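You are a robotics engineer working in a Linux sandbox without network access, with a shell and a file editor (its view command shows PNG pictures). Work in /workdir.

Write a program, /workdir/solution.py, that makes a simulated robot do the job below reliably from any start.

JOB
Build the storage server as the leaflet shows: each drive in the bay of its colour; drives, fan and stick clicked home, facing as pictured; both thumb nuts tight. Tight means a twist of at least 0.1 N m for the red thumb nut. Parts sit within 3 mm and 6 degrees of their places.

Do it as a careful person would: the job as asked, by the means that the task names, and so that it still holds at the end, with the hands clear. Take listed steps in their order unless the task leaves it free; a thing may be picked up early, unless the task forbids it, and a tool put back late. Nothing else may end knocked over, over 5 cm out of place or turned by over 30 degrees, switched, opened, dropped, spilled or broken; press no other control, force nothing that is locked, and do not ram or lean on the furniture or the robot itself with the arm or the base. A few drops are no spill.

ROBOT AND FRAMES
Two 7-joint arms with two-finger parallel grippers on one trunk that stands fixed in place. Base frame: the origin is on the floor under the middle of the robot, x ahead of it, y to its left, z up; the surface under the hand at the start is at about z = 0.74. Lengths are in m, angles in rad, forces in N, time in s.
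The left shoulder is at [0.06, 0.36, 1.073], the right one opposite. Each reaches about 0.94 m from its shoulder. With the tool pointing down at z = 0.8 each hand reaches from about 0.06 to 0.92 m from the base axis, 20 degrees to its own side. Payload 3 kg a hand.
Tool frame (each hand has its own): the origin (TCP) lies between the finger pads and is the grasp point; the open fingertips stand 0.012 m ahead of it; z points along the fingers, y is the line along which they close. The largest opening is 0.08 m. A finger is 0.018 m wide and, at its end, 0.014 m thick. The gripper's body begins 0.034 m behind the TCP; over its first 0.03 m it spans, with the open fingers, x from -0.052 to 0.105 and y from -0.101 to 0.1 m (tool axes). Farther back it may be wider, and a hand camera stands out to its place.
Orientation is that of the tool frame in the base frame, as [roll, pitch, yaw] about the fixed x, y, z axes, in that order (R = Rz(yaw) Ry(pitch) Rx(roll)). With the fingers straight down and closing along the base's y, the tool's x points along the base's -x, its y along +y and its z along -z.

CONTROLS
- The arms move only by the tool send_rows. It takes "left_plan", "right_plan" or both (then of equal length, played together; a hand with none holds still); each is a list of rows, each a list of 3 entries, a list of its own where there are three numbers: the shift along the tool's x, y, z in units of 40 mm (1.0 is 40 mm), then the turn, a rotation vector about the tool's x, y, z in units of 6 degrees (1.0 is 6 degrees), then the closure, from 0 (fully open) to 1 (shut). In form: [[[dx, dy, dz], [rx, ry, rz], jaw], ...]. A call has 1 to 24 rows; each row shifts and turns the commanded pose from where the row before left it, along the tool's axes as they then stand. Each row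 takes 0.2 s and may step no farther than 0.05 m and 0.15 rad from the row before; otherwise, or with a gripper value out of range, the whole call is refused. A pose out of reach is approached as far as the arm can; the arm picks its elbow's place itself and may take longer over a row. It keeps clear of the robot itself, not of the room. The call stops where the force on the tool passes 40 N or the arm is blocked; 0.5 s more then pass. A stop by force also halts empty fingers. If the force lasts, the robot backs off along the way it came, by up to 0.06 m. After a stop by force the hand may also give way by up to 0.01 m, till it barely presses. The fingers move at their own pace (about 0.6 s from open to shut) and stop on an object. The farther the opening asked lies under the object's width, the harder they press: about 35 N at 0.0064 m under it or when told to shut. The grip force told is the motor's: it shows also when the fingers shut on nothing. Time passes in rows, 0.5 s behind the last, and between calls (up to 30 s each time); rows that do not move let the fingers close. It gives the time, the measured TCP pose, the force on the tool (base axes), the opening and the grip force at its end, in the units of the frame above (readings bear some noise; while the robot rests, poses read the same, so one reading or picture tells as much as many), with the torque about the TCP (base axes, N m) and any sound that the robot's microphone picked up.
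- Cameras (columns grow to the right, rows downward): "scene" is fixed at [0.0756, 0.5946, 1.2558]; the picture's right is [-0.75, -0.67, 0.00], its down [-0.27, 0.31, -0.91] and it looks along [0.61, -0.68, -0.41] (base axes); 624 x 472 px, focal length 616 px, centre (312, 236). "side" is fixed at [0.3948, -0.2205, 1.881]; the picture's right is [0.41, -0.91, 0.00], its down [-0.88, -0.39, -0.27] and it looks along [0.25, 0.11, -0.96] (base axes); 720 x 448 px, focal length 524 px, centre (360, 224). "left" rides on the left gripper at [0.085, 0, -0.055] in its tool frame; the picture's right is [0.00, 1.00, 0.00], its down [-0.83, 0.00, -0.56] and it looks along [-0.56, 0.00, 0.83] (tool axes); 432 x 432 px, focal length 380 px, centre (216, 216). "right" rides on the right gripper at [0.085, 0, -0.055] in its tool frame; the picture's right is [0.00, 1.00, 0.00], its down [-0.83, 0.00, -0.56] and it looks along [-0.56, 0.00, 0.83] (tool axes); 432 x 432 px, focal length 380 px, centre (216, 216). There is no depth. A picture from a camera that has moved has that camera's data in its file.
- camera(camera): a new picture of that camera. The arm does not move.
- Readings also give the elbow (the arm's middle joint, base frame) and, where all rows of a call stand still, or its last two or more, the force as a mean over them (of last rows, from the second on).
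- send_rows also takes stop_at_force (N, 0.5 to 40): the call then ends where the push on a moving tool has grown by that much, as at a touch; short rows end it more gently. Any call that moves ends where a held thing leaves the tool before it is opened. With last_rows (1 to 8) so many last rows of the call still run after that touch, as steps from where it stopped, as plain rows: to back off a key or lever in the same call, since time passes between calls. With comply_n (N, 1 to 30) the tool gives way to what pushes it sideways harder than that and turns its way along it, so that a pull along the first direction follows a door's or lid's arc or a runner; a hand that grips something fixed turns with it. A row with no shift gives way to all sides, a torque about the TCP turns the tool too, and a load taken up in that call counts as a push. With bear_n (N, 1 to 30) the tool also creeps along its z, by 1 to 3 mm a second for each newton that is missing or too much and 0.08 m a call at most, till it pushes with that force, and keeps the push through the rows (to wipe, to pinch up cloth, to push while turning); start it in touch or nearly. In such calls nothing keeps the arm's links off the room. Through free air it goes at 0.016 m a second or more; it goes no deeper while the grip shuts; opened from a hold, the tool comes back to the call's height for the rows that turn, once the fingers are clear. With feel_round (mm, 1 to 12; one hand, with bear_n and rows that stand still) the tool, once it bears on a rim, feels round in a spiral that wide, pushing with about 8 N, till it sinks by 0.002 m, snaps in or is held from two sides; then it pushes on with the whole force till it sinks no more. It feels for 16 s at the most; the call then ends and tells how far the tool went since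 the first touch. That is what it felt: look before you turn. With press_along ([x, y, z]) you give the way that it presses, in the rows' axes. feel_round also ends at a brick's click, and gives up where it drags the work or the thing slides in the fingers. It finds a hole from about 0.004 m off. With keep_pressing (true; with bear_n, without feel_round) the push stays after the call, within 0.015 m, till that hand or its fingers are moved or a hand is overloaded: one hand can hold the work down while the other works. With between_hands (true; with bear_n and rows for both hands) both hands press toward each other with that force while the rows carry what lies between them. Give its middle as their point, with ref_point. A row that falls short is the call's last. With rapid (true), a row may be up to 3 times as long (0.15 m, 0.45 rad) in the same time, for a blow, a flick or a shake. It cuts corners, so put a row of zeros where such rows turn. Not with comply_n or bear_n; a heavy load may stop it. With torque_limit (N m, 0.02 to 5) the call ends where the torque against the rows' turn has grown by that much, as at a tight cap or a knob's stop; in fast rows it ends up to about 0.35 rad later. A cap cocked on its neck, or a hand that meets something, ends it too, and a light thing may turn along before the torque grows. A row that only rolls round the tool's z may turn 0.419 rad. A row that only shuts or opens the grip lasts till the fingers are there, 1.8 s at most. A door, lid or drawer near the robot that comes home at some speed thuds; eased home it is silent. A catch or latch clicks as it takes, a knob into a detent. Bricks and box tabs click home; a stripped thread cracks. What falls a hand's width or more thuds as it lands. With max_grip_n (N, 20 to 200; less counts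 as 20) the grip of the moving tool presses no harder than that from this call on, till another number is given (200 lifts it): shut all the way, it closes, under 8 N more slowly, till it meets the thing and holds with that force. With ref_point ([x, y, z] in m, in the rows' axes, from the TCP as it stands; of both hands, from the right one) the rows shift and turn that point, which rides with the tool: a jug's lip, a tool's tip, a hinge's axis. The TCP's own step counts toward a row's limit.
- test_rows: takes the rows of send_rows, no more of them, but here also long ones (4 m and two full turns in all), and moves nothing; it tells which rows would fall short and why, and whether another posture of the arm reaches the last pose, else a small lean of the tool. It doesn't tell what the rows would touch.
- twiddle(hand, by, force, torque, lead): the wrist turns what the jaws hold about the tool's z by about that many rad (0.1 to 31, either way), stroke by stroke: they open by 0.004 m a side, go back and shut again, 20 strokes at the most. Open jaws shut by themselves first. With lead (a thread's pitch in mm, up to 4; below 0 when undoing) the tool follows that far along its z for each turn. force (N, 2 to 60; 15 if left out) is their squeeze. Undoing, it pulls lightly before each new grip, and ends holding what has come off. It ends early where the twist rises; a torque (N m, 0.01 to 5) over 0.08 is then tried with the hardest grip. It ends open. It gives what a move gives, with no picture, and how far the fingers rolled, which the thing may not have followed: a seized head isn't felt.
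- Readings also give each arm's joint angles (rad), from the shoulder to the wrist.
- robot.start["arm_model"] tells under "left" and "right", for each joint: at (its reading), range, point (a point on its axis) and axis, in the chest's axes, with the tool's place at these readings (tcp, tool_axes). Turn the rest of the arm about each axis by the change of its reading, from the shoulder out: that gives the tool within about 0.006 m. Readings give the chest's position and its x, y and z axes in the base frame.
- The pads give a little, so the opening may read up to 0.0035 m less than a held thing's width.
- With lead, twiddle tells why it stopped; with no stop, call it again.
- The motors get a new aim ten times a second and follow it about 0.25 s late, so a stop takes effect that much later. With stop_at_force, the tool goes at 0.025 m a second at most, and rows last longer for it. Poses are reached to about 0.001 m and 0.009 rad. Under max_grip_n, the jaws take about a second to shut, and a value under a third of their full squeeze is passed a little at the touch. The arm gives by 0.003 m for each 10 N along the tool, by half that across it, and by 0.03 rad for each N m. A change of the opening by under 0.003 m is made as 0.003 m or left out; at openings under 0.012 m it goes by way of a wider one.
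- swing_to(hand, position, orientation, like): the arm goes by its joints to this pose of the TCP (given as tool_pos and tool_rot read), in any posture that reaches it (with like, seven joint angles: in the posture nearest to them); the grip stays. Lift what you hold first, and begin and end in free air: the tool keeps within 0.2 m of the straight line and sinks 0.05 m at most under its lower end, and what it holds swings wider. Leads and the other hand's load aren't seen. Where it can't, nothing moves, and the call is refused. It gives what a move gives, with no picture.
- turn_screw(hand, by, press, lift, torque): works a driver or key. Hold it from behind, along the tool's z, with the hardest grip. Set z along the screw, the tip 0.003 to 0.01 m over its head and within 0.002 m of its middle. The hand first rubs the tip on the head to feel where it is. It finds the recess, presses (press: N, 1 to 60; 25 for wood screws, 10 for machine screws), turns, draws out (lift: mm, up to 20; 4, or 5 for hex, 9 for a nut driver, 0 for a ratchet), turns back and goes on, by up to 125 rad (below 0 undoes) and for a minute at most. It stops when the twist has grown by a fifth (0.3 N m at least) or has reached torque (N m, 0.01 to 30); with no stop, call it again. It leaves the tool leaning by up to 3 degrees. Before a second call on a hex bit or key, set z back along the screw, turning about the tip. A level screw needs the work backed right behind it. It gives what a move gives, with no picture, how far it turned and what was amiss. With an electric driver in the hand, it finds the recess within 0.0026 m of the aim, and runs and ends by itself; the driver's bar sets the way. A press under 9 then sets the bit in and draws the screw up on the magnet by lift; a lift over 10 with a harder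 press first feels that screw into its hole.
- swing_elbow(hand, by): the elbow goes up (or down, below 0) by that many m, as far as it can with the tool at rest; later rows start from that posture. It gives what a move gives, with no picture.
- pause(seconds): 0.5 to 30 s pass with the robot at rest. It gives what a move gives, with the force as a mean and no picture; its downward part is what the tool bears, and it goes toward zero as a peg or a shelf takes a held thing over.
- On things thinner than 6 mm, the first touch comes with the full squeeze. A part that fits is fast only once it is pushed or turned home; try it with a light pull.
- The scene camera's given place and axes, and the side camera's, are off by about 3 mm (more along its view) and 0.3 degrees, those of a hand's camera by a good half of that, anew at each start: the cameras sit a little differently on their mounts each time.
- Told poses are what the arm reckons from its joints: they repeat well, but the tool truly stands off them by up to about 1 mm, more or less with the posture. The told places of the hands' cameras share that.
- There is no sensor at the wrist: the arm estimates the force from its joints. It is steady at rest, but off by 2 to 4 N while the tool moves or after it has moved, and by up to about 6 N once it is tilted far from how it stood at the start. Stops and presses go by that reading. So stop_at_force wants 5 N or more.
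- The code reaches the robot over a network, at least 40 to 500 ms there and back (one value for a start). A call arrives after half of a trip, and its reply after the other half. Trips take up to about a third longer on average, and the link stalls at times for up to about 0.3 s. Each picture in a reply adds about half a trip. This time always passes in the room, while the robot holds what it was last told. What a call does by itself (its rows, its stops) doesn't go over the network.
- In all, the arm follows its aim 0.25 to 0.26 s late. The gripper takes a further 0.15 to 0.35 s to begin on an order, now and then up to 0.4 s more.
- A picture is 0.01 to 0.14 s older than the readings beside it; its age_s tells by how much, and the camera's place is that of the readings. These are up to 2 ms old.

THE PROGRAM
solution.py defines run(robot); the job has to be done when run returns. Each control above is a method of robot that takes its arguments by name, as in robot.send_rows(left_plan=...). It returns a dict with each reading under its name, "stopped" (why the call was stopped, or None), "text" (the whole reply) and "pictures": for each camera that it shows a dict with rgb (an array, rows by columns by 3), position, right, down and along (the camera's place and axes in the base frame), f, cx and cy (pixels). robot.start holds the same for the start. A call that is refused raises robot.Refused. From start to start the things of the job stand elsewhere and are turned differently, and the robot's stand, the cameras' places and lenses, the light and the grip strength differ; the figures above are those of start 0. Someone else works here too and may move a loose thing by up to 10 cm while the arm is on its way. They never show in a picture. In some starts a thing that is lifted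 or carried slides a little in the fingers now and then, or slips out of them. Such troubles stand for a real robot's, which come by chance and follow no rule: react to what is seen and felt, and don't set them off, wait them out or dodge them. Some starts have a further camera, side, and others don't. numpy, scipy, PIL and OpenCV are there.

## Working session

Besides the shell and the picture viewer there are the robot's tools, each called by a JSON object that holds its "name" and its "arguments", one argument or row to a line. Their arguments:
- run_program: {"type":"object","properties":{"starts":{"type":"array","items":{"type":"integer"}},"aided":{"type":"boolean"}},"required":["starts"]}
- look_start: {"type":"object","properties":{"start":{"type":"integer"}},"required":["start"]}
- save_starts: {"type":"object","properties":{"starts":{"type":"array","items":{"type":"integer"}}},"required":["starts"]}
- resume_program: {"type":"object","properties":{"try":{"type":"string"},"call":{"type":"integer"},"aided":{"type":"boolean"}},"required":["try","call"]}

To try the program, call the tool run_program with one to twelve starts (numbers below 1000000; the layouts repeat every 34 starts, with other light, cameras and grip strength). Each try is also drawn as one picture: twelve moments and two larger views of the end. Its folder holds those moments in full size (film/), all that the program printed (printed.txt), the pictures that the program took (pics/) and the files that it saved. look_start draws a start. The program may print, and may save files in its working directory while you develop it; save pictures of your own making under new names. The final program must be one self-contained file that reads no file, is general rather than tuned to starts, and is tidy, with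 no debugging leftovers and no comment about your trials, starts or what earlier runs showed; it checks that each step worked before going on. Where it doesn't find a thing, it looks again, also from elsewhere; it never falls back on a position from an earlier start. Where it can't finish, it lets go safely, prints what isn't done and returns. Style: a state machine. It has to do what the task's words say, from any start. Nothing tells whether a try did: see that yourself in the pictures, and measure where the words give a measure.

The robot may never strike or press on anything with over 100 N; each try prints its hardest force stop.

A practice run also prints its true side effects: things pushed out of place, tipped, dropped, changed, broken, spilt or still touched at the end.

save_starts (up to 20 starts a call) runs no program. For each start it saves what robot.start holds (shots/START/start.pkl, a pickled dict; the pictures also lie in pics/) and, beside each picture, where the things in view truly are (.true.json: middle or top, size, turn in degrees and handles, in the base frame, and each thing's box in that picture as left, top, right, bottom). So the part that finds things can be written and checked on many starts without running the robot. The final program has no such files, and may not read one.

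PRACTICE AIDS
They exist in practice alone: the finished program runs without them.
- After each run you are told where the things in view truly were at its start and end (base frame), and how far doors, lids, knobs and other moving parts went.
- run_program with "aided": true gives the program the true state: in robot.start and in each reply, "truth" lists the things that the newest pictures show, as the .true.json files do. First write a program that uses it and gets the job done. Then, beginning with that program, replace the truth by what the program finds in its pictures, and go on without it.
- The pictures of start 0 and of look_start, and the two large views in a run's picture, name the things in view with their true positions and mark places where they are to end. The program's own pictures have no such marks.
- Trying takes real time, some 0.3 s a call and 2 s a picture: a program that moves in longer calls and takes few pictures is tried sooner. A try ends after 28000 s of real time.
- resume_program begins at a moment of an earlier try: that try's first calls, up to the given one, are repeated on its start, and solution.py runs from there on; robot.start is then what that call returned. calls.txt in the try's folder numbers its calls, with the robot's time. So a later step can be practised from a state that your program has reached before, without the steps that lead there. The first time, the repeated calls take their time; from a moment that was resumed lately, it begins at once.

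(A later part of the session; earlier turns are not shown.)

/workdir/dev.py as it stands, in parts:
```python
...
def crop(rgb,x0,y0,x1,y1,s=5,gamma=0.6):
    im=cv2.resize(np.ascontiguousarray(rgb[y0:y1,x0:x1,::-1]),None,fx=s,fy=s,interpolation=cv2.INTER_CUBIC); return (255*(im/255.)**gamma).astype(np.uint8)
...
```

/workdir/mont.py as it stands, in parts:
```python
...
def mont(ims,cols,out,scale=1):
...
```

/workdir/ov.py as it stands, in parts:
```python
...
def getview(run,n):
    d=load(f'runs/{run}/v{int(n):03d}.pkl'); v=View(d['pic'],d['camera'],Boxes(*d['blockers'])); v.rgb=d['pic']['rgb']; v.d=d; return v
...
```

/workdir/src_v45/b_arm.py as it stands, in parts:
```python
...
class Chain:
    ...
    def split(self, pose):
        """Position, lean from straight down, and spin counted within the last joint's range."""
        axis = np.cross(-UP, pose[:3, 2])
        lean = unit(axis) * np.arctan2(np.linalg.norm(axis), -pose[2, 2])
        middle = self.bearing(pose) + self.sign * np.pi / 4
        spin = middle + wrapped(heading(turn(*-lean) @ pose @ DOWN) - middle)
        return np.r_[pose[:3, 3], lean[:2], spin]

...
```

```bash
cd /workdir; cat src/f_plan.py
```

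```text
# ---------------------------------------------------------------- planning

SAFE_Z = BENCH_Z + 0.175
LIFT = 12 * MM
Hold = namedtuple("Hold", "cost arm grip")
Route = namedtuple("Route", "cost poses")
Carry = namedtuple("Carry", "cost first second meeting goal final", defaults=[False])


def above(pose, boxes, height=SAFE_Z):
    """The pose, lifted until the boxes that ride with it are above this height."""
    return raised(pose, max(height - lowest(boxes.at(pose)), 0))


def joining(arm, corners):
    """Poses that lead the arm from corner to corner."""
    return [pose for a, b in zip(corners, corners[1:]) if max(apart(a, b)) > 1e-4 for pose in arm.chain.between(a, b, 0.03)]


def held(thing):
    """The hold that a hand has on the thing."""
    return Hold(0.0, thing.carrier, Grip(inverse(thing.local), thing.carrier.width))


def cheapest(choices):
    return sorted(choices, key=lambda choice: choice.cost)


def grid(xs, ys):
    return np.stack([*np.meshgrid(xs, ys, indexing="ij"), np.zeros((len(xs), len(ys)))], -1)


def relief(boxes, points, side):
    """The heights of the boxes' tops (side 1) or undersides (side -1) over a grid on the floor."""
    eye = points.mean((0, 1)) + 200 * side * UP
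    return eye[2] * (1 - boxes.hit(eye, points.reshape(-1, 3) - eye)).reshape(points.shape[:2])


def cheapest_walk(points, tolls, first, last):
    """The cheapest walk from cell to cell through a stack of grids, as its cost and the points on it."""
    steps = np.array([step for step in itertools.product((0, 1), (-1, 0, 1), (-1, 0, 1)) if any(step)])
    shape, points, tolls = tolls.shape, points.reshape(tolls.size, -1), tolls.ravel()
    neighbours = np.argwhere(np.ones(shape))[:, None] + steps
    inside = ((neighbours >= 0) & (neighbours < shape)).all(2)
    i, j = np.nonzero(inside)[0], np.ravel_multi_index(neighbours[inside].T, shape)
    lengths = np.linalg.norm(points[i] - points[j], axis=1) + 0.1 * MM
    first, last = (np.ravel_multi_index(cell, shape) for cell in (first, last))
    costs, before = dijkstra(csr_matrix((lengths * (tolls[i] + tolls[j]), (i, j))), indices=first, return_predecessors=True)
    walk = [last]
    while walk[-1] != first:
        walk.append(before[walk[-1]])
    return costs[last], points[walk[::-1]]


class Planner:
    """Chooses hands, grips, places and paths that are in reach and touch nothing."""

    def __init__(self, world):
        self.world = world
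        self.meetings = {}

    def riding(self, arm):
        """Boxes round the hand and its load, in the tool frame."""
        load = self.world.load(arm)
        return Boxes.joined([arm.hand(), *([load.shape.solid.at(load.local)] if load else [])])

    def room(self, arm, poses):
        """The least gap that the arm leaves on its way through these poses; below 0 if it can't go there."""
        joints, strain = arm.chain.solve(poses)
        if not np.isfinite(strain).all():
            return -1.0
        world, riding = self.world, self.riding(arm)
        obstacles = Boxes.joined([world.solids(world.load(arm)), world.other(arm).body()])
        return min(Boxes.joined([riding.at(pose), links]).gap(obstacles) for pose, links in zip(poses, arm.chain.links(joints)))

    def route(self, arm, goal):
        """Poses that lead to the goal over the tops of the things, if there is a way."""
        riding, routes = self.riding(arm), []
        for height, pull in ((0, 0), (0.04, 0), (0.04, 0.08), (0.12, 0.08), (0.12, 0.2)):
            ends = [above(end, riding, SAFE_Z + height) for end in (arm.pose, goal)]
            ends = [shift(*pull * unit((arm.chain.points[0] - end[:3, 3]) * [1, 1, 0])) @ end for end in ends]
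            poses = joining(arm, [arm.pose, *ends, goal]) or [goal]
            routes.append((self.room(arm, poses), poses))
            if routes[-1][0] > 15 * MM:
                break
        gap, poses = max(routes, key=lambda route: route[0])
        return poses if gap > 3 * MM else None

    def clearances(self, thing, hold, xs, ys, turns):
        """For each way that the tool is turned, the heights over a grid at which the hand and the thing, even if it slid, clear all else."""
        offsets, load = np.arange(-50, 51) * 5 * MM, thing.shape.solid.at(inverse(hold.grip.pose))
        load = load.grown(0.06 * np.linalg.norm(load.corners(), axis=2).max() - 2 * MM)
        wide = grid(*(np.arange(axis[0] + offsets[0], axis[-1] + offsets[-1] + MM, 5 * MM) for axis in (xs, ys)))
        tops = np.maximum(relief(self.world.solids(thing).grown(4 * MM), wide, 1), BENCH_Z)
        windows = np.lib.stride_tricks.sliding_window_view(tops, (len(offsets),) * 2)[::2, ::2]
        for pose in turns:
            sunk = load.at(raised(pose, -0.15 * np.ptp(load.at(pose).corners()[..., 2])))
            wrist = Boxes(place(pose, WRIST), np.eye(3), [0.11, 0.11, 0.05])
            riding = Boxes.joined([hold.arm.hand(hold.grip.width).at(pose), wrist, load.at(pose), sunk])
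            undersides = relief(riding.grown(7 * MM), grid(offsets, offsets), -1)
            yield (windows[..., undersides < 0.2] - undersides[undersides < 0.2]).max(2)

    def low_route(self, thing, hold, start, goal):
        """The way from over the start to over the goal on which a fall would do the least harm: low, in reach and far from the bench's edge."""
        chain, scale = hold.arm.chain, np.repeat([1, 0.12], 3)
        a, b = chain.span(start, goal)
        turns = np.linspace(a, b, int(chain.turning(start, goal) / 0.3) + 2) * (scale < 1)
        away = np.rint((a - b)[:2] / 0.01).astype(int)
        corner = np.minimum(away, 0) - 15
        xs, ys = (b[k] + 0.01 * (corner[k] + np.arange(abs(away[k]) + 31)) for k in (0, 1))
        cells = grid(xs, ys)
        points = np.concatenate([cells, 0 * cells], 2) + turns[:, None, None]
        heights = np.array(list(self.clearances(thing, hold, xs, ys, map(chain.merge, np.linspace(turns[0], turns[-1], 2 * len(turns) - 1)))))
        points[..., 2] = maximum_filter1d(heights, 3, axis=0)[::2]
        ends = (0, *away - corner), (len(turns) - 1, *-corner)
        for layer, i, j in ends:
            points[layer, i, j, 2] = points[layer, i - 1:i + 2, j - 1:j + 2, 2].min()
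        falls = points[..., 2] - points[..., 2].min() + 0.02
        scatter = 0.01 + 0.3 * thing.shape.solid.half.max() + 0.25 * falls
        to_edge = place(inverse(self.world.bench.pose), cells)[..., 1]
        to_limit = 0.84 - np.linalg.norm((cells - chain.points[0])[..., :2], axis=2)
        tolls = 1.5 * falls + np.exp(-np.maximum(to_edge, 0) / scatter) + np.exp(-to_limit / 0.03)
        cost, walk = cheapest_walk(points * scale, tolls, *ends)
        walk[0, :2], walk[-1, 2] = a[:2], max(walk[-1, 2], b[2])
        walk = np.r_[walk, walk[-1:]]
        heights = np.minimum(np.maximum.accumulate(np.r_[a[2], walk[:, 2]])[1:], np.maximum.accumulate(np.r_[b[2], walk[::-1, 2]])[:0:-1])
        walk = np.repeat(walk, 2, axis=0)[1:-1]
        walk[:, 2] = np.repeat(np.maximum(heights[1:], heights[:-1]), 2)
        lengths = np.r_[0, np.cumsum(np.linalg.norm(np.diff(walk, axis=0), axis=1))]
        marks = np.linspace(0, lengths[-1], int(lengths[-1] / 0.012) + 2)
        rows = np.transpose([np.interp(marks, lengths, column) for column in walk.T]) / scale
        return Route(cost, [chain.merge(row) for row in rows])

    def holds(self, thing, pose, holds, keep_out=Boxes(), gone=()):
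        """Those holds that work on the thing at this pose, coming from above, with their costs added."""
        obstacles, usable = Boxes.joined([self.world.solids(thing, *gone), keep_out]), []
        for arm in self.world.arms:
            own = [hold for hold in holds if hold.arm is arm and (pose @ hold.grip.approach)[2, 2] < -0.6]
            if not own:
                continue
            tools, ups = [pose @ hold.grip.approach for hold in own], [hold.grip.way_out(pose) for hold in own]
            over = SAFE_Z - lowest(thing.shape.solid.at(pose))
            joints, strains = arm.chain.solve(tools + [raised(tool, over, up) for tool, up in zip(tools, ups)])
            wrists = arm.chain.wrist_gaps(joints[:len(own)], obstacles)
            for hold, tool, up, wrist, strain in zip(own, tools, ups, wrists, strains.reshape(2, -1).max(0) + 4 * np.exp(-wrists / 0.012)):
                if np.isfinite(strain) and wrist > 0:
                    hand = arm.hand(hold.grip.release).at(tool)
                    gap = Boxes.joined(hand.at(shift(*out * up)) for out in (0, 0.02, 0.045, 0.07, 0.1, 0.13)).gap(obstacles)
                    if gap > (-1.5 if thing.fallen else 0.5) * MM:
                        usable.append(hold._replace(cost=hold.cost + strain + np.exp(-gap / (4 * MM)) + 3 * max(-tool[2, 0], 0)))
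        return cheapest(usable)

    def every_hold(self, grips):
        return [Hold(grip.cost, arm, grip) for arm in self.world.arms for grip in grips]

    def grasps(self, thing, pose=None, keep_out=Boxes()):
        """The holds by which the thing can be taken where it is, or at this pose."""
        return self.holds(thing, thing.pose if pose is None else pose, self.every_hold(thing.grips + thing.rescues * thing.fallen), keep_out)

    def meeting(self, thing, giver, taker):
        """A pose of the thing in the air at which one hand can take it from the other, if there is one."""
        a, b = giver.grip.pose, taker.grip.pose
        if not -0.9 < a[:3, 2] @ b[:3, 2] < 0.7:
            return None
        taking = Boxes.joined(taker.arm.hand(taker.grip.width + 12 * MM).at(b @ shift(z=-back)) for back in (0, 0.03, 0.06))
        if taking.gap(giver.arm.hand(giver.grip.release).at(a)) < 4 * MM:
            return None
        down, across = unit(a[:3, 2] + b[:3, 2]), unit(a[:3, 2] - b[:3, 2]) * giver.arm.chain.sign
        level = frame(rotation=[np.cross(down, across), across, -down]) @ shift(*-(a[:3, 3] + b[:3, 3]) / 2)
        poses = [shift(x, 0, SAFE_Z + 0.13) @ turn(z=yaw * DEG) @ turn(y=pitch * DEG) @ level
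                 for x in (0.5, 0.59, 0.68) for yaw in (0, 25, -25) for pitch in (0, -20, 20)]
        (joints_a, strain_a), (joints_b, strain_b) = (hold.arm.chain.solve([pose @ hold.grip.pose for pose in poses]) for hold in (giver, taker))
        strain = strain_a + strain_b + 4 * np.maximum(0.6 - np.minimum(joints_a, joints_b)[:, 5], 0)
        best = np.argmin(strain + 10 * (strain > 1.5) - 3 * np.array(poses)[:, 0, 3])
        if strain[best] < 1.5:
            if giver.arm.chain.links(joints_a[[best]])[0].gap(taker.arm.chain.links(joints_b[[best]])[0]) > 0.03:
                return poses[best]
        return None

    def ends(self, thing, goals, holds, step=None):
        """Those holds that work at one of the goals, each with its goal. To tuck a thing in, the elbow needs some bend to spare."""
        holds = [hold for hold in holds if not hold.grip.snug and not hold.grip.roll and (not step or step.fits(hold.grip))]
        return [(hold, goal) for goal in goals for hold in self.holds(thing, goal, holds)
                if not (step and step.mouth) or hold.arm.chain.solve([goal @ hold.grip.pose])[0][0, 3] > 1.1]

    def handover(self, thing, givers, ends):
        """The cheapest carry from one of the givers to one of the ends by way of the other hand."""
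        pairs = [Carry(giver.cost + taker.cost + 1, giver, taker, None, goal)
                 for giver in givers for taker, goal in ends if giver.arm is not taker.arm]
        for carry in cheapest(pairs):
            key = carry.first.arm, carry.first.grip, carry.second.grip
            if key not in self.meetings:
                self.meetings[key] = self.meeting(thing, carry.first, carry.second)
            if self.meetings[key] is not None:
                return carry._replace(meeting=self.meetings[key])
        return None

    def direct(self, thing, starts, goals, step=None):
        """The cheapest carry from one of these holds to one of the goals in the same grip."""
        aligned = {Grip(start.grip.pose, start.grip.width): start for start in starts}
        ends = self.ends(thing, goals, [start._replace(grip=grip) for grip, start in aligned.items()], step)
        carries = [Carry(hold.cost + 0.3 * hold.arm.chain.turning(thing.pose @ hold.grip.pose, goal @ hold.grip.pose),
                         aligned[hold.grip], None, None, goal) for hold, goal in ends]
        return next(iter(cheapest(carries)), None)

    def carry(self, thing, starts, goals, step, keep_out):
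        """The best way to a goal, or else to a free place on the bench from which the thing can go on. None if there is none."""
        every = self.every_hold(thing.grips)
        if all(start.grip.snug for start in starts):
            return self.unwedging(thing, starts, every)
        starts = [start for start in starts if not start.grip.snug]
        ends = self.ends(thing, goals, every, step)

        def finish(holds):
            return self.direct(thing, holds, goals, step) or self.handover(thing, holds, ends)

        carry = goals and finish(starts)
        if carry:
            return carry._replace(final=True)
        if thing in self.world.nuts:
            upright = any(start.grip.pose[2, 2] < -0.75 for start in starts) or thing.pose[2, 2] > 0.9
            return (self.parking if upright else self.righting)(thing, starts, keep_out)
        stances = [[thing.upright], [thing.upright @ spin for spin in thing.alike if spin[2, 2] < 0.5]] if thing.stands else []
        if thing.fallen:
            stances.append([rest @ spin for rest in thing.rests if rest[2, 2] < 0.5 for spin in thing.alike[:2]])
        for rests, passed in itertools.product(stances, (False, True)):
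            carries = []
            for spot in itertools.islice(self.free_spots(thing, keep_out), 24):
                for yaw, rest in itertools.product(FACING + np.arange(4) * np.pi / 2, rests):
                    pose = shift(*spot[:2]) @ turn(z=yaw) @ rest
                    there = self.handover(thing, starts, self.ends(thing, [pose], every)) if passed else self.direct(thing, starts, [pose])
                    onward = there and self.grasps(thing, pose, keep_out.grown(0.02))
                    onward = onward and (finish(onward) if goals else onward[0])
                    if onward:
                        carries.append(there._replace(cost=there.cost + onward.cost))
                if len(carries) > 5:
                    break
            if carries:
                return cheapest(carries)[0]
        return self.righting(thing, starts, keep_out) if thing.poise and thing.fallen else None

    def parking(self, nut, starts, keep_out):
        """Carries a nut, low if it can, to a place from which it can be taken straight up when its turn comes."""
        starts = [start for start in starts if start.grip.pose[2, 2] < -0.6][:6]
        straight, carries = [hold for hold in self.every_hold(nut.grips) if hold.grip.straight], []
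        for spot in itertools.islice(self.free_spots(nut, keep_out), 30):
            pose = shift(*spot[:2]) @ nut.upright
            onward = self.holds(nut, pose, straight, keep_out.grown(0.02), self.world.before_nuts)
            carry = onward and self.direct(nut, starts, [pose @ spin for spin in ANY_TURN[::2]])
            if carry:
                route = self.low_route(nut, carry.first, *(raised(end @ carry.first.grip.pose, LIFT) for end in (nut.pose, carry.goal)))
                unreachable = not np.isfinite(carry.first.arm.chain.solve(route.poses)[1]).all()
                carries.append(carry._replace(cost=carry.cost + onward[0].cost + 25 * route.cost + 20 * unreachable))
            if len(carries) > 5:
                break
        return next(iter(cheapest(carries)), None)

    def righting(self, thing, starts, keep_out):
        """Sets a thing down in a free place, with the hand leaning so that it tips the best way, or else the least."""
        trials = [(start, turn(y=tilt * DEG) @ DOWN @ inverse(start.grip.pose)) for start in starts for tilt in (-27, -15, 0, 15, 27, 45, 51)]
        poise = thing.poise or (lambda pose: np.abs(pose[2, :3]).max())
        spots = list(itertools.islice(self.free_spots(thing, keep_out), 5))
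        for start, pose in sorted(trials, key=lambda trial: 0.01 * trial[0].cost - poise(trial[1]))[:40]:
            hand = start.arm.hand(start.grip.release).at(pose @ start.grip.pose)
            pose = shift(*-thing.shape.middle(pose)[:2, 3], BENCH_Z - min(lowest(thing.shape.solid.at(pose)), lowest(hand) - MM)) @ pose
            for spot in spots:
                carry = self.direct(thing, [start], [shift(*spot[:2]) @ turn(z=yaw * DEG) @ pose for yaw in range(0, 360, 30)])
                if carry:
                    return carry
        return None

    def unwedging(self, thing, starts, holds):
        """A snug grip can't let go by itself: the other hand takes the thing out of it with a deep grip, best from its top."""
        deep = [hold._replace(cost=hold.cost + hold.grip.pose[2, 2]) for hold in holds
                if not hold.grip.snug and not thing.shape.solid.clear_of(hold.grip.pose)]
        return self.handover(thing, starts, [(hold, None) for hold in deep])

    def haul(self, thing, workable):
        """A hold with the shut fingertips on the thing's top, and a free shift: the shortest to where it can be taken, else the most promising."""
        world, solid = self.world, thing.solid
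        if not thing.fallen and thing not in (world.fan, world.lid, *world.nuts):
            return None
        x, y = thing.shape.middle(thing.pose)[:2, 3]
        top = inverse(thing.pose) @ shift(x, y, relief(solid, grid([x], [y]), 1).item())
        tips = [Grip(top @ turn(z=yaw * DEG) @ turn(y=tilt * DEG) @ shift(-9 * MM * np.sign(tilt), 0, FINGERTIP) @ DOWN, 0, abs(tilt) / 40,
                     along_fingers=True)
                for yaw in range(0, 360, 20) for tilt in (-24, -12, 0, 12, 22, 32, 42, 50)]
        tips = self.holds(thing, thing.pose, self.every_hold(tips))
        obstacles, solid = world.solids(thing, world.bench), solid.at(shift(z=0 if square(thing.pose) else 0.012))
        taller, options = solid.at(shift(z=0.01)), []
        for distance, angle in itertools.product(np.arange(0.04, 0.25, 0.04), np.arange(0, 360, 30) * DEG) if tips else ():
            way = distance * np.array([np.cos(angle), np.sin(angle), 0])
            goal = shift(*way) @ thing.pose
            swept = Boxes.joined(solid.at(shift(*way * part)) for part in np.linspace(0.2, 1, 9))
            edge = place(inverse(world.bench.pose), solid.at(shift(*way)).corners())
            on_bench = edge[..., 1].min() > 0 and np.abs(edge[..., 0]).max() < BENCH_HALF_WIDTH * MM
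            if on_bench and swept.gap(obstacles) > min(solid.gap(obstacles) - 2 * MM, 8 * MM):
                holds = self.holds(thing, goal, self.holds(thing, shift(*way / 2) @ thing.pose, tips))
                if holds and workable(self.grasps(thing, goal)):
                    return holds[0], way
                room = min(taller.at(shift(*way)).gap(obstacles), 0.05) - max(goal[0, 3] - 0.72, 0)
                options += [(room - 0.05 * distance, hold, way) for hold in holds[:1]]
        return max(options, key=lambda option: option[0])[1:] if options and thing.fallen else None

    def stranded(self, server):
        """The loose nuts that no hand could well reach past the finished server."""
        return [nut for nut in self.world.nuts if nut.carrier is None
                and not self.holds(nut, nut.pose, self.every_hold(nut.grips), server.grown(0.02), self.world.before_nuts)]

    def free_spots(self, thing, keep_out):
        """Places on the bench with room round them, the near and roomy ones first."""
        world = self.world
        rests = thing.rests if thing.fallen else [thing.upright]
        radius = max(np.linalg.norm(thing.shape.solid.at(rest).corners()[..., :2], axis=2).max() for rest in rests)
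        margin = min(radius, 0.03)
        width = BENCH_HALF_WIDTH * MM - radius - 0.03
        grid = itertools.product(np.arange(-width, width, 0.02), np.arange(radius + margin, 0.36, 0.02), [2 * MM])
        spots = place(world.bench.pose, list(grid))
        room = Boxes.joined([world.solids(thing, world.bench), keep_out.grown(0.02)]).distance(spots) - radius
        spots, room = spots[room > margin / 2], room[room > margin / 2]
        way = np.linalg.norm(spots - thing.pose[:3, 3], axis=1)
        far = np.maximum(spots[:, 0] - 0.72, 0)
        cramped = far + np.maximum(0.1 - place(inverse(world.bench.pose), spots)[:, 1], 0) + np.maximum(0.06 - keep_out.distance(spots) / 2, 0)
        spots = spots[np.argsort(way - 4 * np.minimum(room, 2 * margin) + 2 * far + 8 * thing.fallen * cramped)]
        while len(spots):
            yield spots[0]
            spots = spots[np.linalg.norm(spots - spots[0], axis=1) > 0.06]

    def stand(self):
        """Where the chassis is worked on: facing the robot, at the bench's near edge, midway between the racks."""
        world = self.world
        ends = np.sort([[pick(place(inverse(world.bench.pose), rack.solid.corners())[..., 0]) for pick in (np.min, np.max)]
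                        for rack in (world.rack, world.panel_rack)], axis=None)
        return world.bench.pose @ shift(ends[1:3].mean(), 0.105)

    def slide_paths(self):
        """Ways to slide the chassis to its stand, as poses."""
        start, stand = self.world.chassis.pose, self.stand()
        a, b = np.r_[start[:2, 3], heading(start)], np.r_[stand[:2, 3], 0]
        short = wrapped(heading(stand) - a[2])
        for angle in [short] + [short - np.sign(short) * 2 * np.pi] * int(abs(short) > 2.5):
            b[2] = a[2] + angle
            spots = [a[:2]] + [b[:2] + (x, y) for x in (0, 0.03, 0.06, 0.09) for y in (0, -0.015, 0.015)]
            for corners in [[a, b]] + [[a, np.r_[spot, a[2]], np.r_[spot, b[2]], b] for spot in spots]:
                steps = [step for p, q in zip(corners, corners[1:])
                         for step in np.linspace(p, q, int(np.linalg.norm((q - p) * [1, 1, 0.15]) / 0.008) + 2)[1:]]
                yield [start] + [shift(x, y, start[2, 3]) @ turn(z=yaw) for x, y, yaw in steps]

    def slide_path(self):
        """The way with the least in it: its poses, the loose things to move aside, and the room it sweeps."""
        world, ways = self.world, []
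        for poses in self.slide_paths():
            swept = Boxes.joined(CHASSIS_BASE.at(pose) for pose in poses)
            blockers, cost = [], 0.002 * len(poses)
            for thing in world.known([world.bench, world.chassis]):
                gap = swept.gap(thing.solid)
                crowded = thing in (world.fan, *world.nuts) and CHASSIS_BASE.at(poses[-1]).gap(thing.solid) < 0.025
                if thing.carrier is None and (crowded or gap < min(8 * MM, CHASSIS_BASE.at(poses[0]).gap(thing.solid) - 2 * MM)):
                    blockers.append(thing)
                    cost += 1 if thing in world.nuts else 3 if thing in (world.fan, world.lid) else 100
                cost += 0.2 * np.exp(-max(gap, 0) / 0.01)
            ways.append((cost, poses, blockers, swept))
        cost, *way = min(ways, key=lambda way: way[0])
        if cost > 100:
            raise Trouble("the chassis has no free way to its stand")
        return way

    def slide_hold(self, poses):
        """The hold that takes the chassis farthest along its way, and the poses that far."""
        chassis, tries = self.world.chassis, []
        obstacles = self.world.solids(chassis)
        for hold in self.holds(chassis, poses[0], self.every_hold(chassis.grips)):
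            chain, hand = hold.arm.chain, hold.arm.hand(FULL_OPENING)
            tools = [pose @ hold.grip.pose for pose in poses]
            strain = chain.solve(tools)[1]
            strain[1:][np.abs(np.diff([chain.split(tool)[5] for tool in tools])) > 1] = np.inf
            count = len(list(itertools.takewhile(lambda k: strain[k] < 1.6 and hand.at(tools[k]).gap(obstacles) > 4 * MM, range(len(tools)))))
            if count > 1:
                tries.append((-min(count, 8) if hold.grip.width < 0.01 else -count, hold.cost + strain[:count].max(), hold))
        if not tries:
            raise Trouble("the chassis is out of reach")
        count, _, hold = min(tries, key=lambda entry: (entry[2].grip.width < 0.01, *entry[:2]))
        return hold, poses[:-count]

    def entry(self, thing, goal):
        """How far over the goal the thing is still clear of everything."""
        obstacles = self.world.solids(thing)
        lifts = np.arange(0, 0.18, 2 * MM)
        return next((lift for lift in lifts if thing.shape.solid.at(raised(goal, lift)).gap(obstacles) > 4 * MM), lifts[-1])
```

```bash
cd /workdir; for r in runs/053_start11{25,26,27,28,29,30,33,34,35,37}; do echo $r; grep -h "plan boot stick" $r/log.txt | head -3| cut -c1-200; done; grep -n "PICK boot" runs/053_start1137/log.txt runs/053_start1125/log.txt
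```

```text
runs/053_start1125
   plan boot stick seat left cost1.46 tool(710.1,254.9,39.2 h-4.4 l34.4) goal(539.9,-164.8,27.9 h-90.4 l0.4)  0.1s
   plan boot stick seat left cost2.74 tool(545.3,-165.6,65.4 h-1.1 l28.3) goal(540.5,-165.0,28.1 h-90.1 l0.3)  0.4s
   plan boot stick relay right cost2.28 tool(544.8,-164.5,61.9 h4.0 l34.5) goal(696.7,-393.4,4.5 h-90.0 l90.0)  1.0s
runs/053_start1126
   plan boot stick seat left cost1.20 tool(709.5,151.0,39.3 h9.8 l34.8) goal(528.2,-260.0,30.0 h-95.0 l0.5)  0.1s
runs/053_start1127
   plan boot stick seat left cost1.19 tool(759.7,204.3,39.2 h-5.9 l32.9) goal(588.9,-213.1,27.2 h-89.6 l0.5)  0.1s
   plan boot stick seat left cost0.00 tool(587.0,-210.7,209.6 h0.6 l34.5) goal(587.2,-212.8,28.6 h-89.8 l0.4)  0.2s
runs/053_start1128
   plan boot stick seat left cost1.42 tool(709.0,354.9,39.1 h5.0 l31.6) goal(535.4,-60.9,29.4 h-91.2 l0.4)  0.2s
runs/053_start1129
   plan boot stick seat left cost1.44 tool(709.3,254.7,39.2 h-10.0 l32.3) goal(533.5,-161.6,28.2 h-92.9 l0.5)  0.2s
runs/053_start1130
   plan boot stick seat left cost1.41 tool(710.8,354.8,39.1 h6.4 l32.3) goal(530.9,-59.8,27.4 h-92.9 l0.6)  0.2s
runs/053_start1133
   plan boot stick seat left cost1.38 tool(709.9,304.0,39.2 h1.8 l31.3) goal(540.0,-110.5,29.8 h-90.2 l0.2)  0.1s
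runs/053_start1134
   plan boot stick seat left cost1.48 tool(710.2,308.2,39.3 h-2.5 l30.4) goal(540.8,-114.3,27.5 h-88.8 l0.2)  0.2s
runs/053_start1135
   plan boot stick seat left cost1.31 tool(709.9,255.9,39.2 h0.3 l30.8) goal(534.9,-163.0,29.2 h-91.4 l0.3)  0.1s
runs/053_start1137
   plan boot stick seat left cost1.27 tool(712.1,205.4,39.1 h-5.4 l31.4) goal(536.4,-207.9,29.5 h-94.7 l0.1)  0.2s
   plan boot stick seat left cost0.00 tool(534.4,-206.3,209.1 h-4.8 l35.0) goal(536.6,-208.1,29.5 h-94.6 l0.1)  0.1s
   plan boot stick seat left cost0.00 tool(531.3,-207.6,207.1 h-3.6 l35.1) goal(536.1,-208.1,29.4 h-94.6 l0.1)  0.2s
runs/053_start1137/log.txt:606:PICK boot stick
runs/053_start1125/log.txt:619:PICK boot stick
runs/053_start1125/log.txt:733:PICK boot stick
runs/053_start1125/log.txt:757:PICK boot stick
runs/053_start1125/log.txt:763:PICK boot stick
runs/053_start1125/log.txt:800:PICK boot stick
```

```bash
cd /workdir; sed -n 604,650p runs/053_start1137/log.txt | cut -c1-230; sed -n 617,660p runs/053_start1125/log.txt | cut -c1-230
```

```text
CHOOSE 
   plan boot stick seat left cost1.27 tool(712.1,205.4,39.1 h-5.4 l31.4) goal(536.4,-207.9,29.5 h-94.7 l0.1)  0.2s
PICK boot stick
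   #363 t1328 l 21  p[710.8 205.8 190. ] F[-2.   1.2 -1.8] gap38.0/0 
   #364 picture left
      locate boot stick True [0.58] (711.0,205.5,4.1 h-90.9 l0.4) d[ 0.5 -0.  -0. ][ 1.4 -0.4  4.2] 0.1s
   #365 t1334 l 14 {'stop_at_force': 10} p[709.7 204.8  79.2] F[-0.3 -0.2 -0.7] gap38.0/0 
   #366 picture left
      locate boot stick True [0.6] (711.7,205.0,4.1 h-89.8 l1.1) d[0.4 0.7 0. ][ 1.3 -0.6  1.1] 0.1s
   #367 t1337 l 7 {'stop_at_force': 10} p[710.8 205.8  39.2] F[-0.6  0.4 -1. ] gap38.0/0 
   #368 t1338 l 2  p[709.8 205.4  39.3] F[-0.2 -0.5  0.1] gap17.9/31 
   #369 t1340 l 7 {'stop_at_force': 25} p[709.5 204.9  51.2] F[-0.9  0.5 -0.9] gap17.5/28 
CARRY boot stick
   #370 t1346 l 24  p[552.   50.7  77.1] F[-0.6  0.7 -0.5] gap17.5/28 
   #371 t1351 l 24  p[ 533.7 -195.9  104. ] F[-0.3 -0.4 -0.6] gap17.5/28 
   #372 t1353 l 3  p[ 523.8 -206.4  120.4] F[-0.2  0.4 -1.4] gap17.3/28 
   #373 picture left
      gauge boot stick 0.46  (526.4,-205.5,86.1 h-94.1 l1.7) d[-0.6 -0.3  0.7][-2.1 -0.1  0.2] 0.1s
      refine chassis 0.8  (622.1,-129.7,1.3 h-94.6 l0.1) d[ 0.  -0.1 -0.1][-0.1  0.   0.1] 0.0s
   #374 t1356 l 6 {'stop_at_force': 8} p[ 532.5 -209.6   78.3] F[ 0.1 -1.  -0.7] gap17.3/29 
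INSERT boot stick
   #375 t1358 l 11 {'stop_at_force': 9} p[ 533.7 -208.5   75.5] F[-2.5 -0.1 -1.5] gap17.5/28 stopped in row 6 (left hand): the force on the tool changed by as much as was asked; the commanded pose now lies on the row's line, as fa
   #376 t1359 l 2  p[ 534.7 -207.9   81. ] F[-1.9 -0.1 -0.1] gap17.5/28 
   #377 t1361 l 13 {'stop_at_force': 9} p[ 532.8 -208.7   74.6] F[ 0.1  0.6 -0.8] gap17.5/28 stopped in row 10 (left hand): the force on the tool changed by as much as was asked; the commanded pose now lies on the row's line, as f
   #378 t1362 l 2  p[ 533.1 -208.7   79.6] F[ 0.4  0.4 -1.9] gap17.5/28 
   #379 t1364 l 12 {'stop_at_force': 9} p[ 535.  -208.9   78.9] F[-0.3  0.2 -0.9] gap17.5/28 stopped in row 7 (left hand): the force on the tool changed by as much as was asked; the commanded pose now lies on the row's line, as fa
   #380 t1365 l 2  p[ 535.2 -209.    83.4] F[-0.8  1.4 -1.1] gap17.5/28 
   #381 t1368 l 14 {'stop_at_force': 9} p[ 534.1 -209.1   77.9] F[-1.6  1.8 -1. ] gap17.5/28 stopped in row 9 (left hand): the force on the tool changed by as much as was asked; the commanded pose now lies on the row's line, as fa
   #382 t1369 l 2  p[ 534.2 -210.4   82.7] F[-0.1  0.2 -2.2] gap17.5/28 
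   #383 t1371 l 13 {'stop_at_force': 9} p[ 534.1 -206.4   78.9] F[-0.6  0.4 -2.4] gap17.5/28 stopped in row 8 (left hand): the force on the tool changed by as much as was asked; the commanded pose now lies on the row's line, as fa
TROUBLE the boot stick did not reach its place
RECOVER boot stick
   #384 t1374 l 12  p[ 534.4 -206.3  209.1] F[-1.1  0.6 -1.7] gap17.5/28 
CHOOSE 
   plan boot stick seat left cost0.00 tool(534.4,-206.3,209.1 h-4.8 l35.0) goal(536.6,-208.1,29.5 h-94.6 l0.1)  0.1s
CARRY boot stick
   #385 t1379 l 10 {'stop_at_force': 12} p[ 520.1 -207.4  120.2] F[ 0.   0.7 -1.2] gap17.5/29 
   #386 picture left
      gauge boot stick 0.48  (524.0,-206.2,87.9 h-94.8 l0.0) d[-0.4  0.6  2.1][-0.1  0.5 -0.2] 0.1s
      refine chassis 0.81  (621.6,-129.7,1.3 h-94.6 l0.1) d[ 0.1 -0.5 -0.1][-0.  0. -0.] 0.0s
   #387 t1383 l 7 {'stop_at_force': 8} p[ 532.8 -209.1   78. ] F[-0.1  0.7  4.2] gap17.5/28 
INSERT boot stick
   #388 t1385 l 12 {'stop_at_force': 9} p[ 533.  -208.8   73.8] F[-0.5  1.  -2.4] gap17.5/28 stopped in row 7 (left hand): the force on the tool changed by as much as was asked; the commanded pose now lies on the row's line, as fa
   #389 t1386 l 2  p[ 533.  -208.7   79.1] F[-1.9  1.5 -1.2] gap17.5/28 
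   #390 t1388 l 13 {'stop_at_force': 9} p[ 531.7 -210.2   78.4] F[-0.2  1.5 -1.3] gap17.5/28 stopped in row 7 (left hand): the force on the tool changed by as much as was asked; the commanded pose now lies on the row's line, as fa
   #391 t1389 l 2  p[ 531.5 -210.4   83.3] F[-0.1  1.  -2.2] gap17.5/28 
   #392 t1391 l 15 {'stop_at_force': 9} p[ 534.  -208.4   75.4] F[-0.6  0.9 -0.7] gap17.5/28 stopped in row 10 (left hand): the force on the tool changed by as much as was asked; the commanded pose now lies on the row's line, as f
CHOOSE 
   plan boot stick seat left cost1.46 tool(710.1,254.9,39.2 h-4.4 l34.4) goal(539.9,-164.8,27.9 h-90.4 l0.4)  0.1s
PICK boot stick
   #375 t1370 r 20  p[ 451.9 -500.5  380. ] F[-0.3  2.2  2. ] gap31.2/0 
   #376 t1375 l 24  p[617.8 340.6 257.3] F[-0.5 -3.9  0.3] gap38.1/0 
   #377 t1378 l 13  p[709.6 255.  190.3] F[ 0.7 -1.9  0.1] gap38.1/0 
   #378 picture left
      locate boot stick True [0.55] (712.1,254.3,4.2 h-89.7 l2.7) d[1.3 1.1 0. ][ 1.2 -1.   3.8] 0.1s
   #379 t1384 l 14 {'stop_at_force': 10} p[708.9 254.1  78.9] F[ 0.3 -3.8 -0.4] gap38.1/0 
   #380 picture left
      locate boot stick True [0.61] (710.5,254.3,4.2 h-88.9 l0.9) d[-0.1 -1.6 -0. ][-1.8 -0.4  0.8] 0.1s
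   #381 t1388 l 7 {'stop_at_force': 10} p[709.7 255.5  39. ] F[ 0.4 -2.8 -0.2] gap38.1/0 
   #382 t1389 l 2  p[709.7 255.7  39.1] F[ 0.  -2.9 -0.5] gap18.0/19 
   #383 t1391 l 7 {'stop_at_force': 25} p[709.4 255.8  51.3] F[-0.7 -2.9 -0.6] gap18.0/18 
CARRY boot stick
   #384 t1397 l 24  p[544.9 112.7  76.8] F[ 1.1 -2.  -0.1] gap18.0/19 
   #385 t1402 l 24  p[ 535.3 -153.5   88.7] F[ 0.7 -2.9 -0.2] gap18.0/19 
   #386 t1404 l 4  p[ 525.2 -166.5  117.9] F[ 1.  -1.7 -1.4] gap18.0/19 
   #387 picture left
      gauge boot stick 0.59  (524.5,-167.1,79.4 h-90.2 l0.0) d[-0.  -2.  -3.7][-0.1 -0.   0. ] 0.1s
      refine chassis 0.84  (620.0,-79.9,0.4 h-90.1 l0.3) d[-0.4  0.3 -0.3][-0.  -0.2  0.2] 0.0s
   #388 t1407 l 7 {'stop_at_force': 8} p[ 541.6 -164.5   80.4] F[ 0.9 -2.3  0.7] gap18.0/19 
INSERT boot stick
   #389 t1409 l 11 {'stop_at_force': 9} p[ 544.  -164.5   71.8] F[-1.4  0.3  1.2] gap17.7/18 stopped in row 8 (left hand): the force on the tool passed its limit at 127 N (the readings are from after the stop); the commanded pose 
   #390 t1413 l 18 {'stop_at_force': 34} p[ 542.  -166.    72.3] F[-2.4  4.6 26.8] gap17.7/19 
   #391 t1415 l 2  p[ 542.5 -166.4   71.8] F[ 0.5 -2.7  0.1] gap21.6/0 
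   #392 t1418 l 11  p[ 539.7 -167.3  176.4] F[-0.1 -4.1 -1.2] gap21.6/0 
PRESS boot stick
   #393 t1419 l 2  p[ 541.2 -164.7  190.1] F[ 0.5 -2.3 -0.5] gap0.0/19 
   #394 t1424 l 11 {'stop_at_force': 8} p[ 541.7 -164.5   91. ] F[-1.3 -1.3  1.2] gap0.0/19 
   #395 t1430 l 24 {'stop_at_force': 34} p[ 540.7 -164.7   72.6] F[-0.8 -1.4  6.2] gap0.0/19 
   #396 t1430 l 1 {'stop_at_force': 34} p[ 540.9 -164.7   72.6] F[-1.8 -1.6  7.2] gap0.0/19 
   #397 t1432 l 4 {'stop_at_force': 40} p[ 541.3 -164.7   72.2] F[-3.2  0.9 13.5] gap0.0/19 
   #398 t1435 l 11  p[ 541.6 -165.4  183. ] F[ 1.  -3.5 -0.2] gap0.0/19 
CHECK boot stick
   #399 picture left
      refine chassis 0.73  (619.9,-80.0,0.3 h-90.1 l0.3) d[ 0.1 -0.1 -0.1][-0.1 -0.2  0. ] 0.2s
      locate boot stick False [0.08, 0.0, 0.0, 0.0, 0.05, 0.0, 0.04, 0.14, 0.14, 0.2] (540.6,-164.8,28.1 h-90.1 l0.3) d[0. 0. 0.][0. 0. 0.] 1.3s
PRESS boot stick
   #400 t1437 l 2  p[ 541.2 -164.3  190. ] F[ 0.8 -4.3 -0.5] gap0.0/19 
   #401 t1442 l 11 {'stop_at_force': 8} p[ 540.6 -165.3   91.2] F[-0.1 -3.1  0.6] gap0.0/19 
   #402 t1448 l 24 {'stop_at_force': 34} p[ 541.4 -164.5   72.7] F[-2.4 -1.8  4.6] gap0.0/19 
   #403 t1448 l 1 {'stop_at_force': 34} p[ 541.2 -164.9   72. ] F[-4.3 -0.4  5.8] gap0.0/18 
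   #404 t1450 l 4 {'stop_at_force': 40} p[ 540.5 -165.    71.5] F[-4.2 -1.1 10.3] gap0.0/19 
```

```bash
cd /workdir; cat ov.py; cat > tmp/sk.py <<'EOF'
from ov import *
import sys
ims=[]
for a in sys.argv[1:]:
    run,n=a.split(':'); v=getview(run,n)
    ims.append(crop(v.rgb,116,232,316,432,2.6,0.8))
mont(ims,3,'tmp/a.png')
EOF
for r in 1126 1128 1133 1134; do grep -B1 -m1 "gauge boot" runs/053_start$r/log.txt | cut -c1-150; done
```

```text
"""ov.py RUN N[,N..] name [scale] : overlay of the believed pose after that picture"""
from dev import *
def getview(run,n):
    d=load(f'runs/{run}/v{int(n):03d}.pkl'); v=View(d['pic'],d['camera'],Boxes(*d['blockers'])); v.rgb=d['pic']['rgb']; v.d=d; return v
class _R:
    class Refused(Exception): pass
def world(d):
    r=_R(); r.start=load('shots/0/start.pkl'); w=World(Link(r))
    for t,(n,p,l) in zip(w.things,d['things']): t.local,t.lost=p,l
    return w
if __name__=='__main__':
    ims=[]
    for n in sys.argv[2].split(','):
        v=getview(sys.argv[1],n); w=world(v.d)
        names=sys.argv[3].split(',') if len(sys.argv)>3 else []
        items=[(t.shape,t.pose) for t in w.things if not t.lost and any(k in t.name for k in names)]
        ims.append(overlay(v,items,float(sys.argv[4]) if len(sys.argv)>4 else 2))
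    mont(ims,min(len(ims),int(sys.argv[5]) if len(sys.argv)>5 else 2),"tmp/a.png")
   #364 picture left
      gauge boot stick 0.61  (510.8,-258.4,85.2 h-94.9 l3.6) d[ 0.  -3.4 -0.7][-3.7 -0.   0. ] 0.1s
   #346 picture left
      gauge boot stick 0.64  (521.0,-60.6,99.3 h-91.3 l0.0) d[ 0.  -0.1 -2.9][ 0.  0. -0.] 0.1s
   #338 picture left
      gauge boot stick 0.62  (523.9,-110.4,85.6 h-90.2 l1.3) d[ 0.3 -0.6 -0.1][-1.4 -0.3 -0.1] 0.1s
   #325 picture left
      gauge boot stick 0.59  (525.6,-114.5,83.1 h-88.8 l0.0) d[-0.1 -1.1 -0.4][-1.1  0.2 -0. ] 0.1s
```

```bash
cd /workdir; PYTHONPATH=$PYTHONPATH:. python tmp/sk.py 053_start1137:373 053_start1125:387 053_start1126:364 053_start1128:346 053_start1133:338 053_start1134:325
```

```text
(no output)
```

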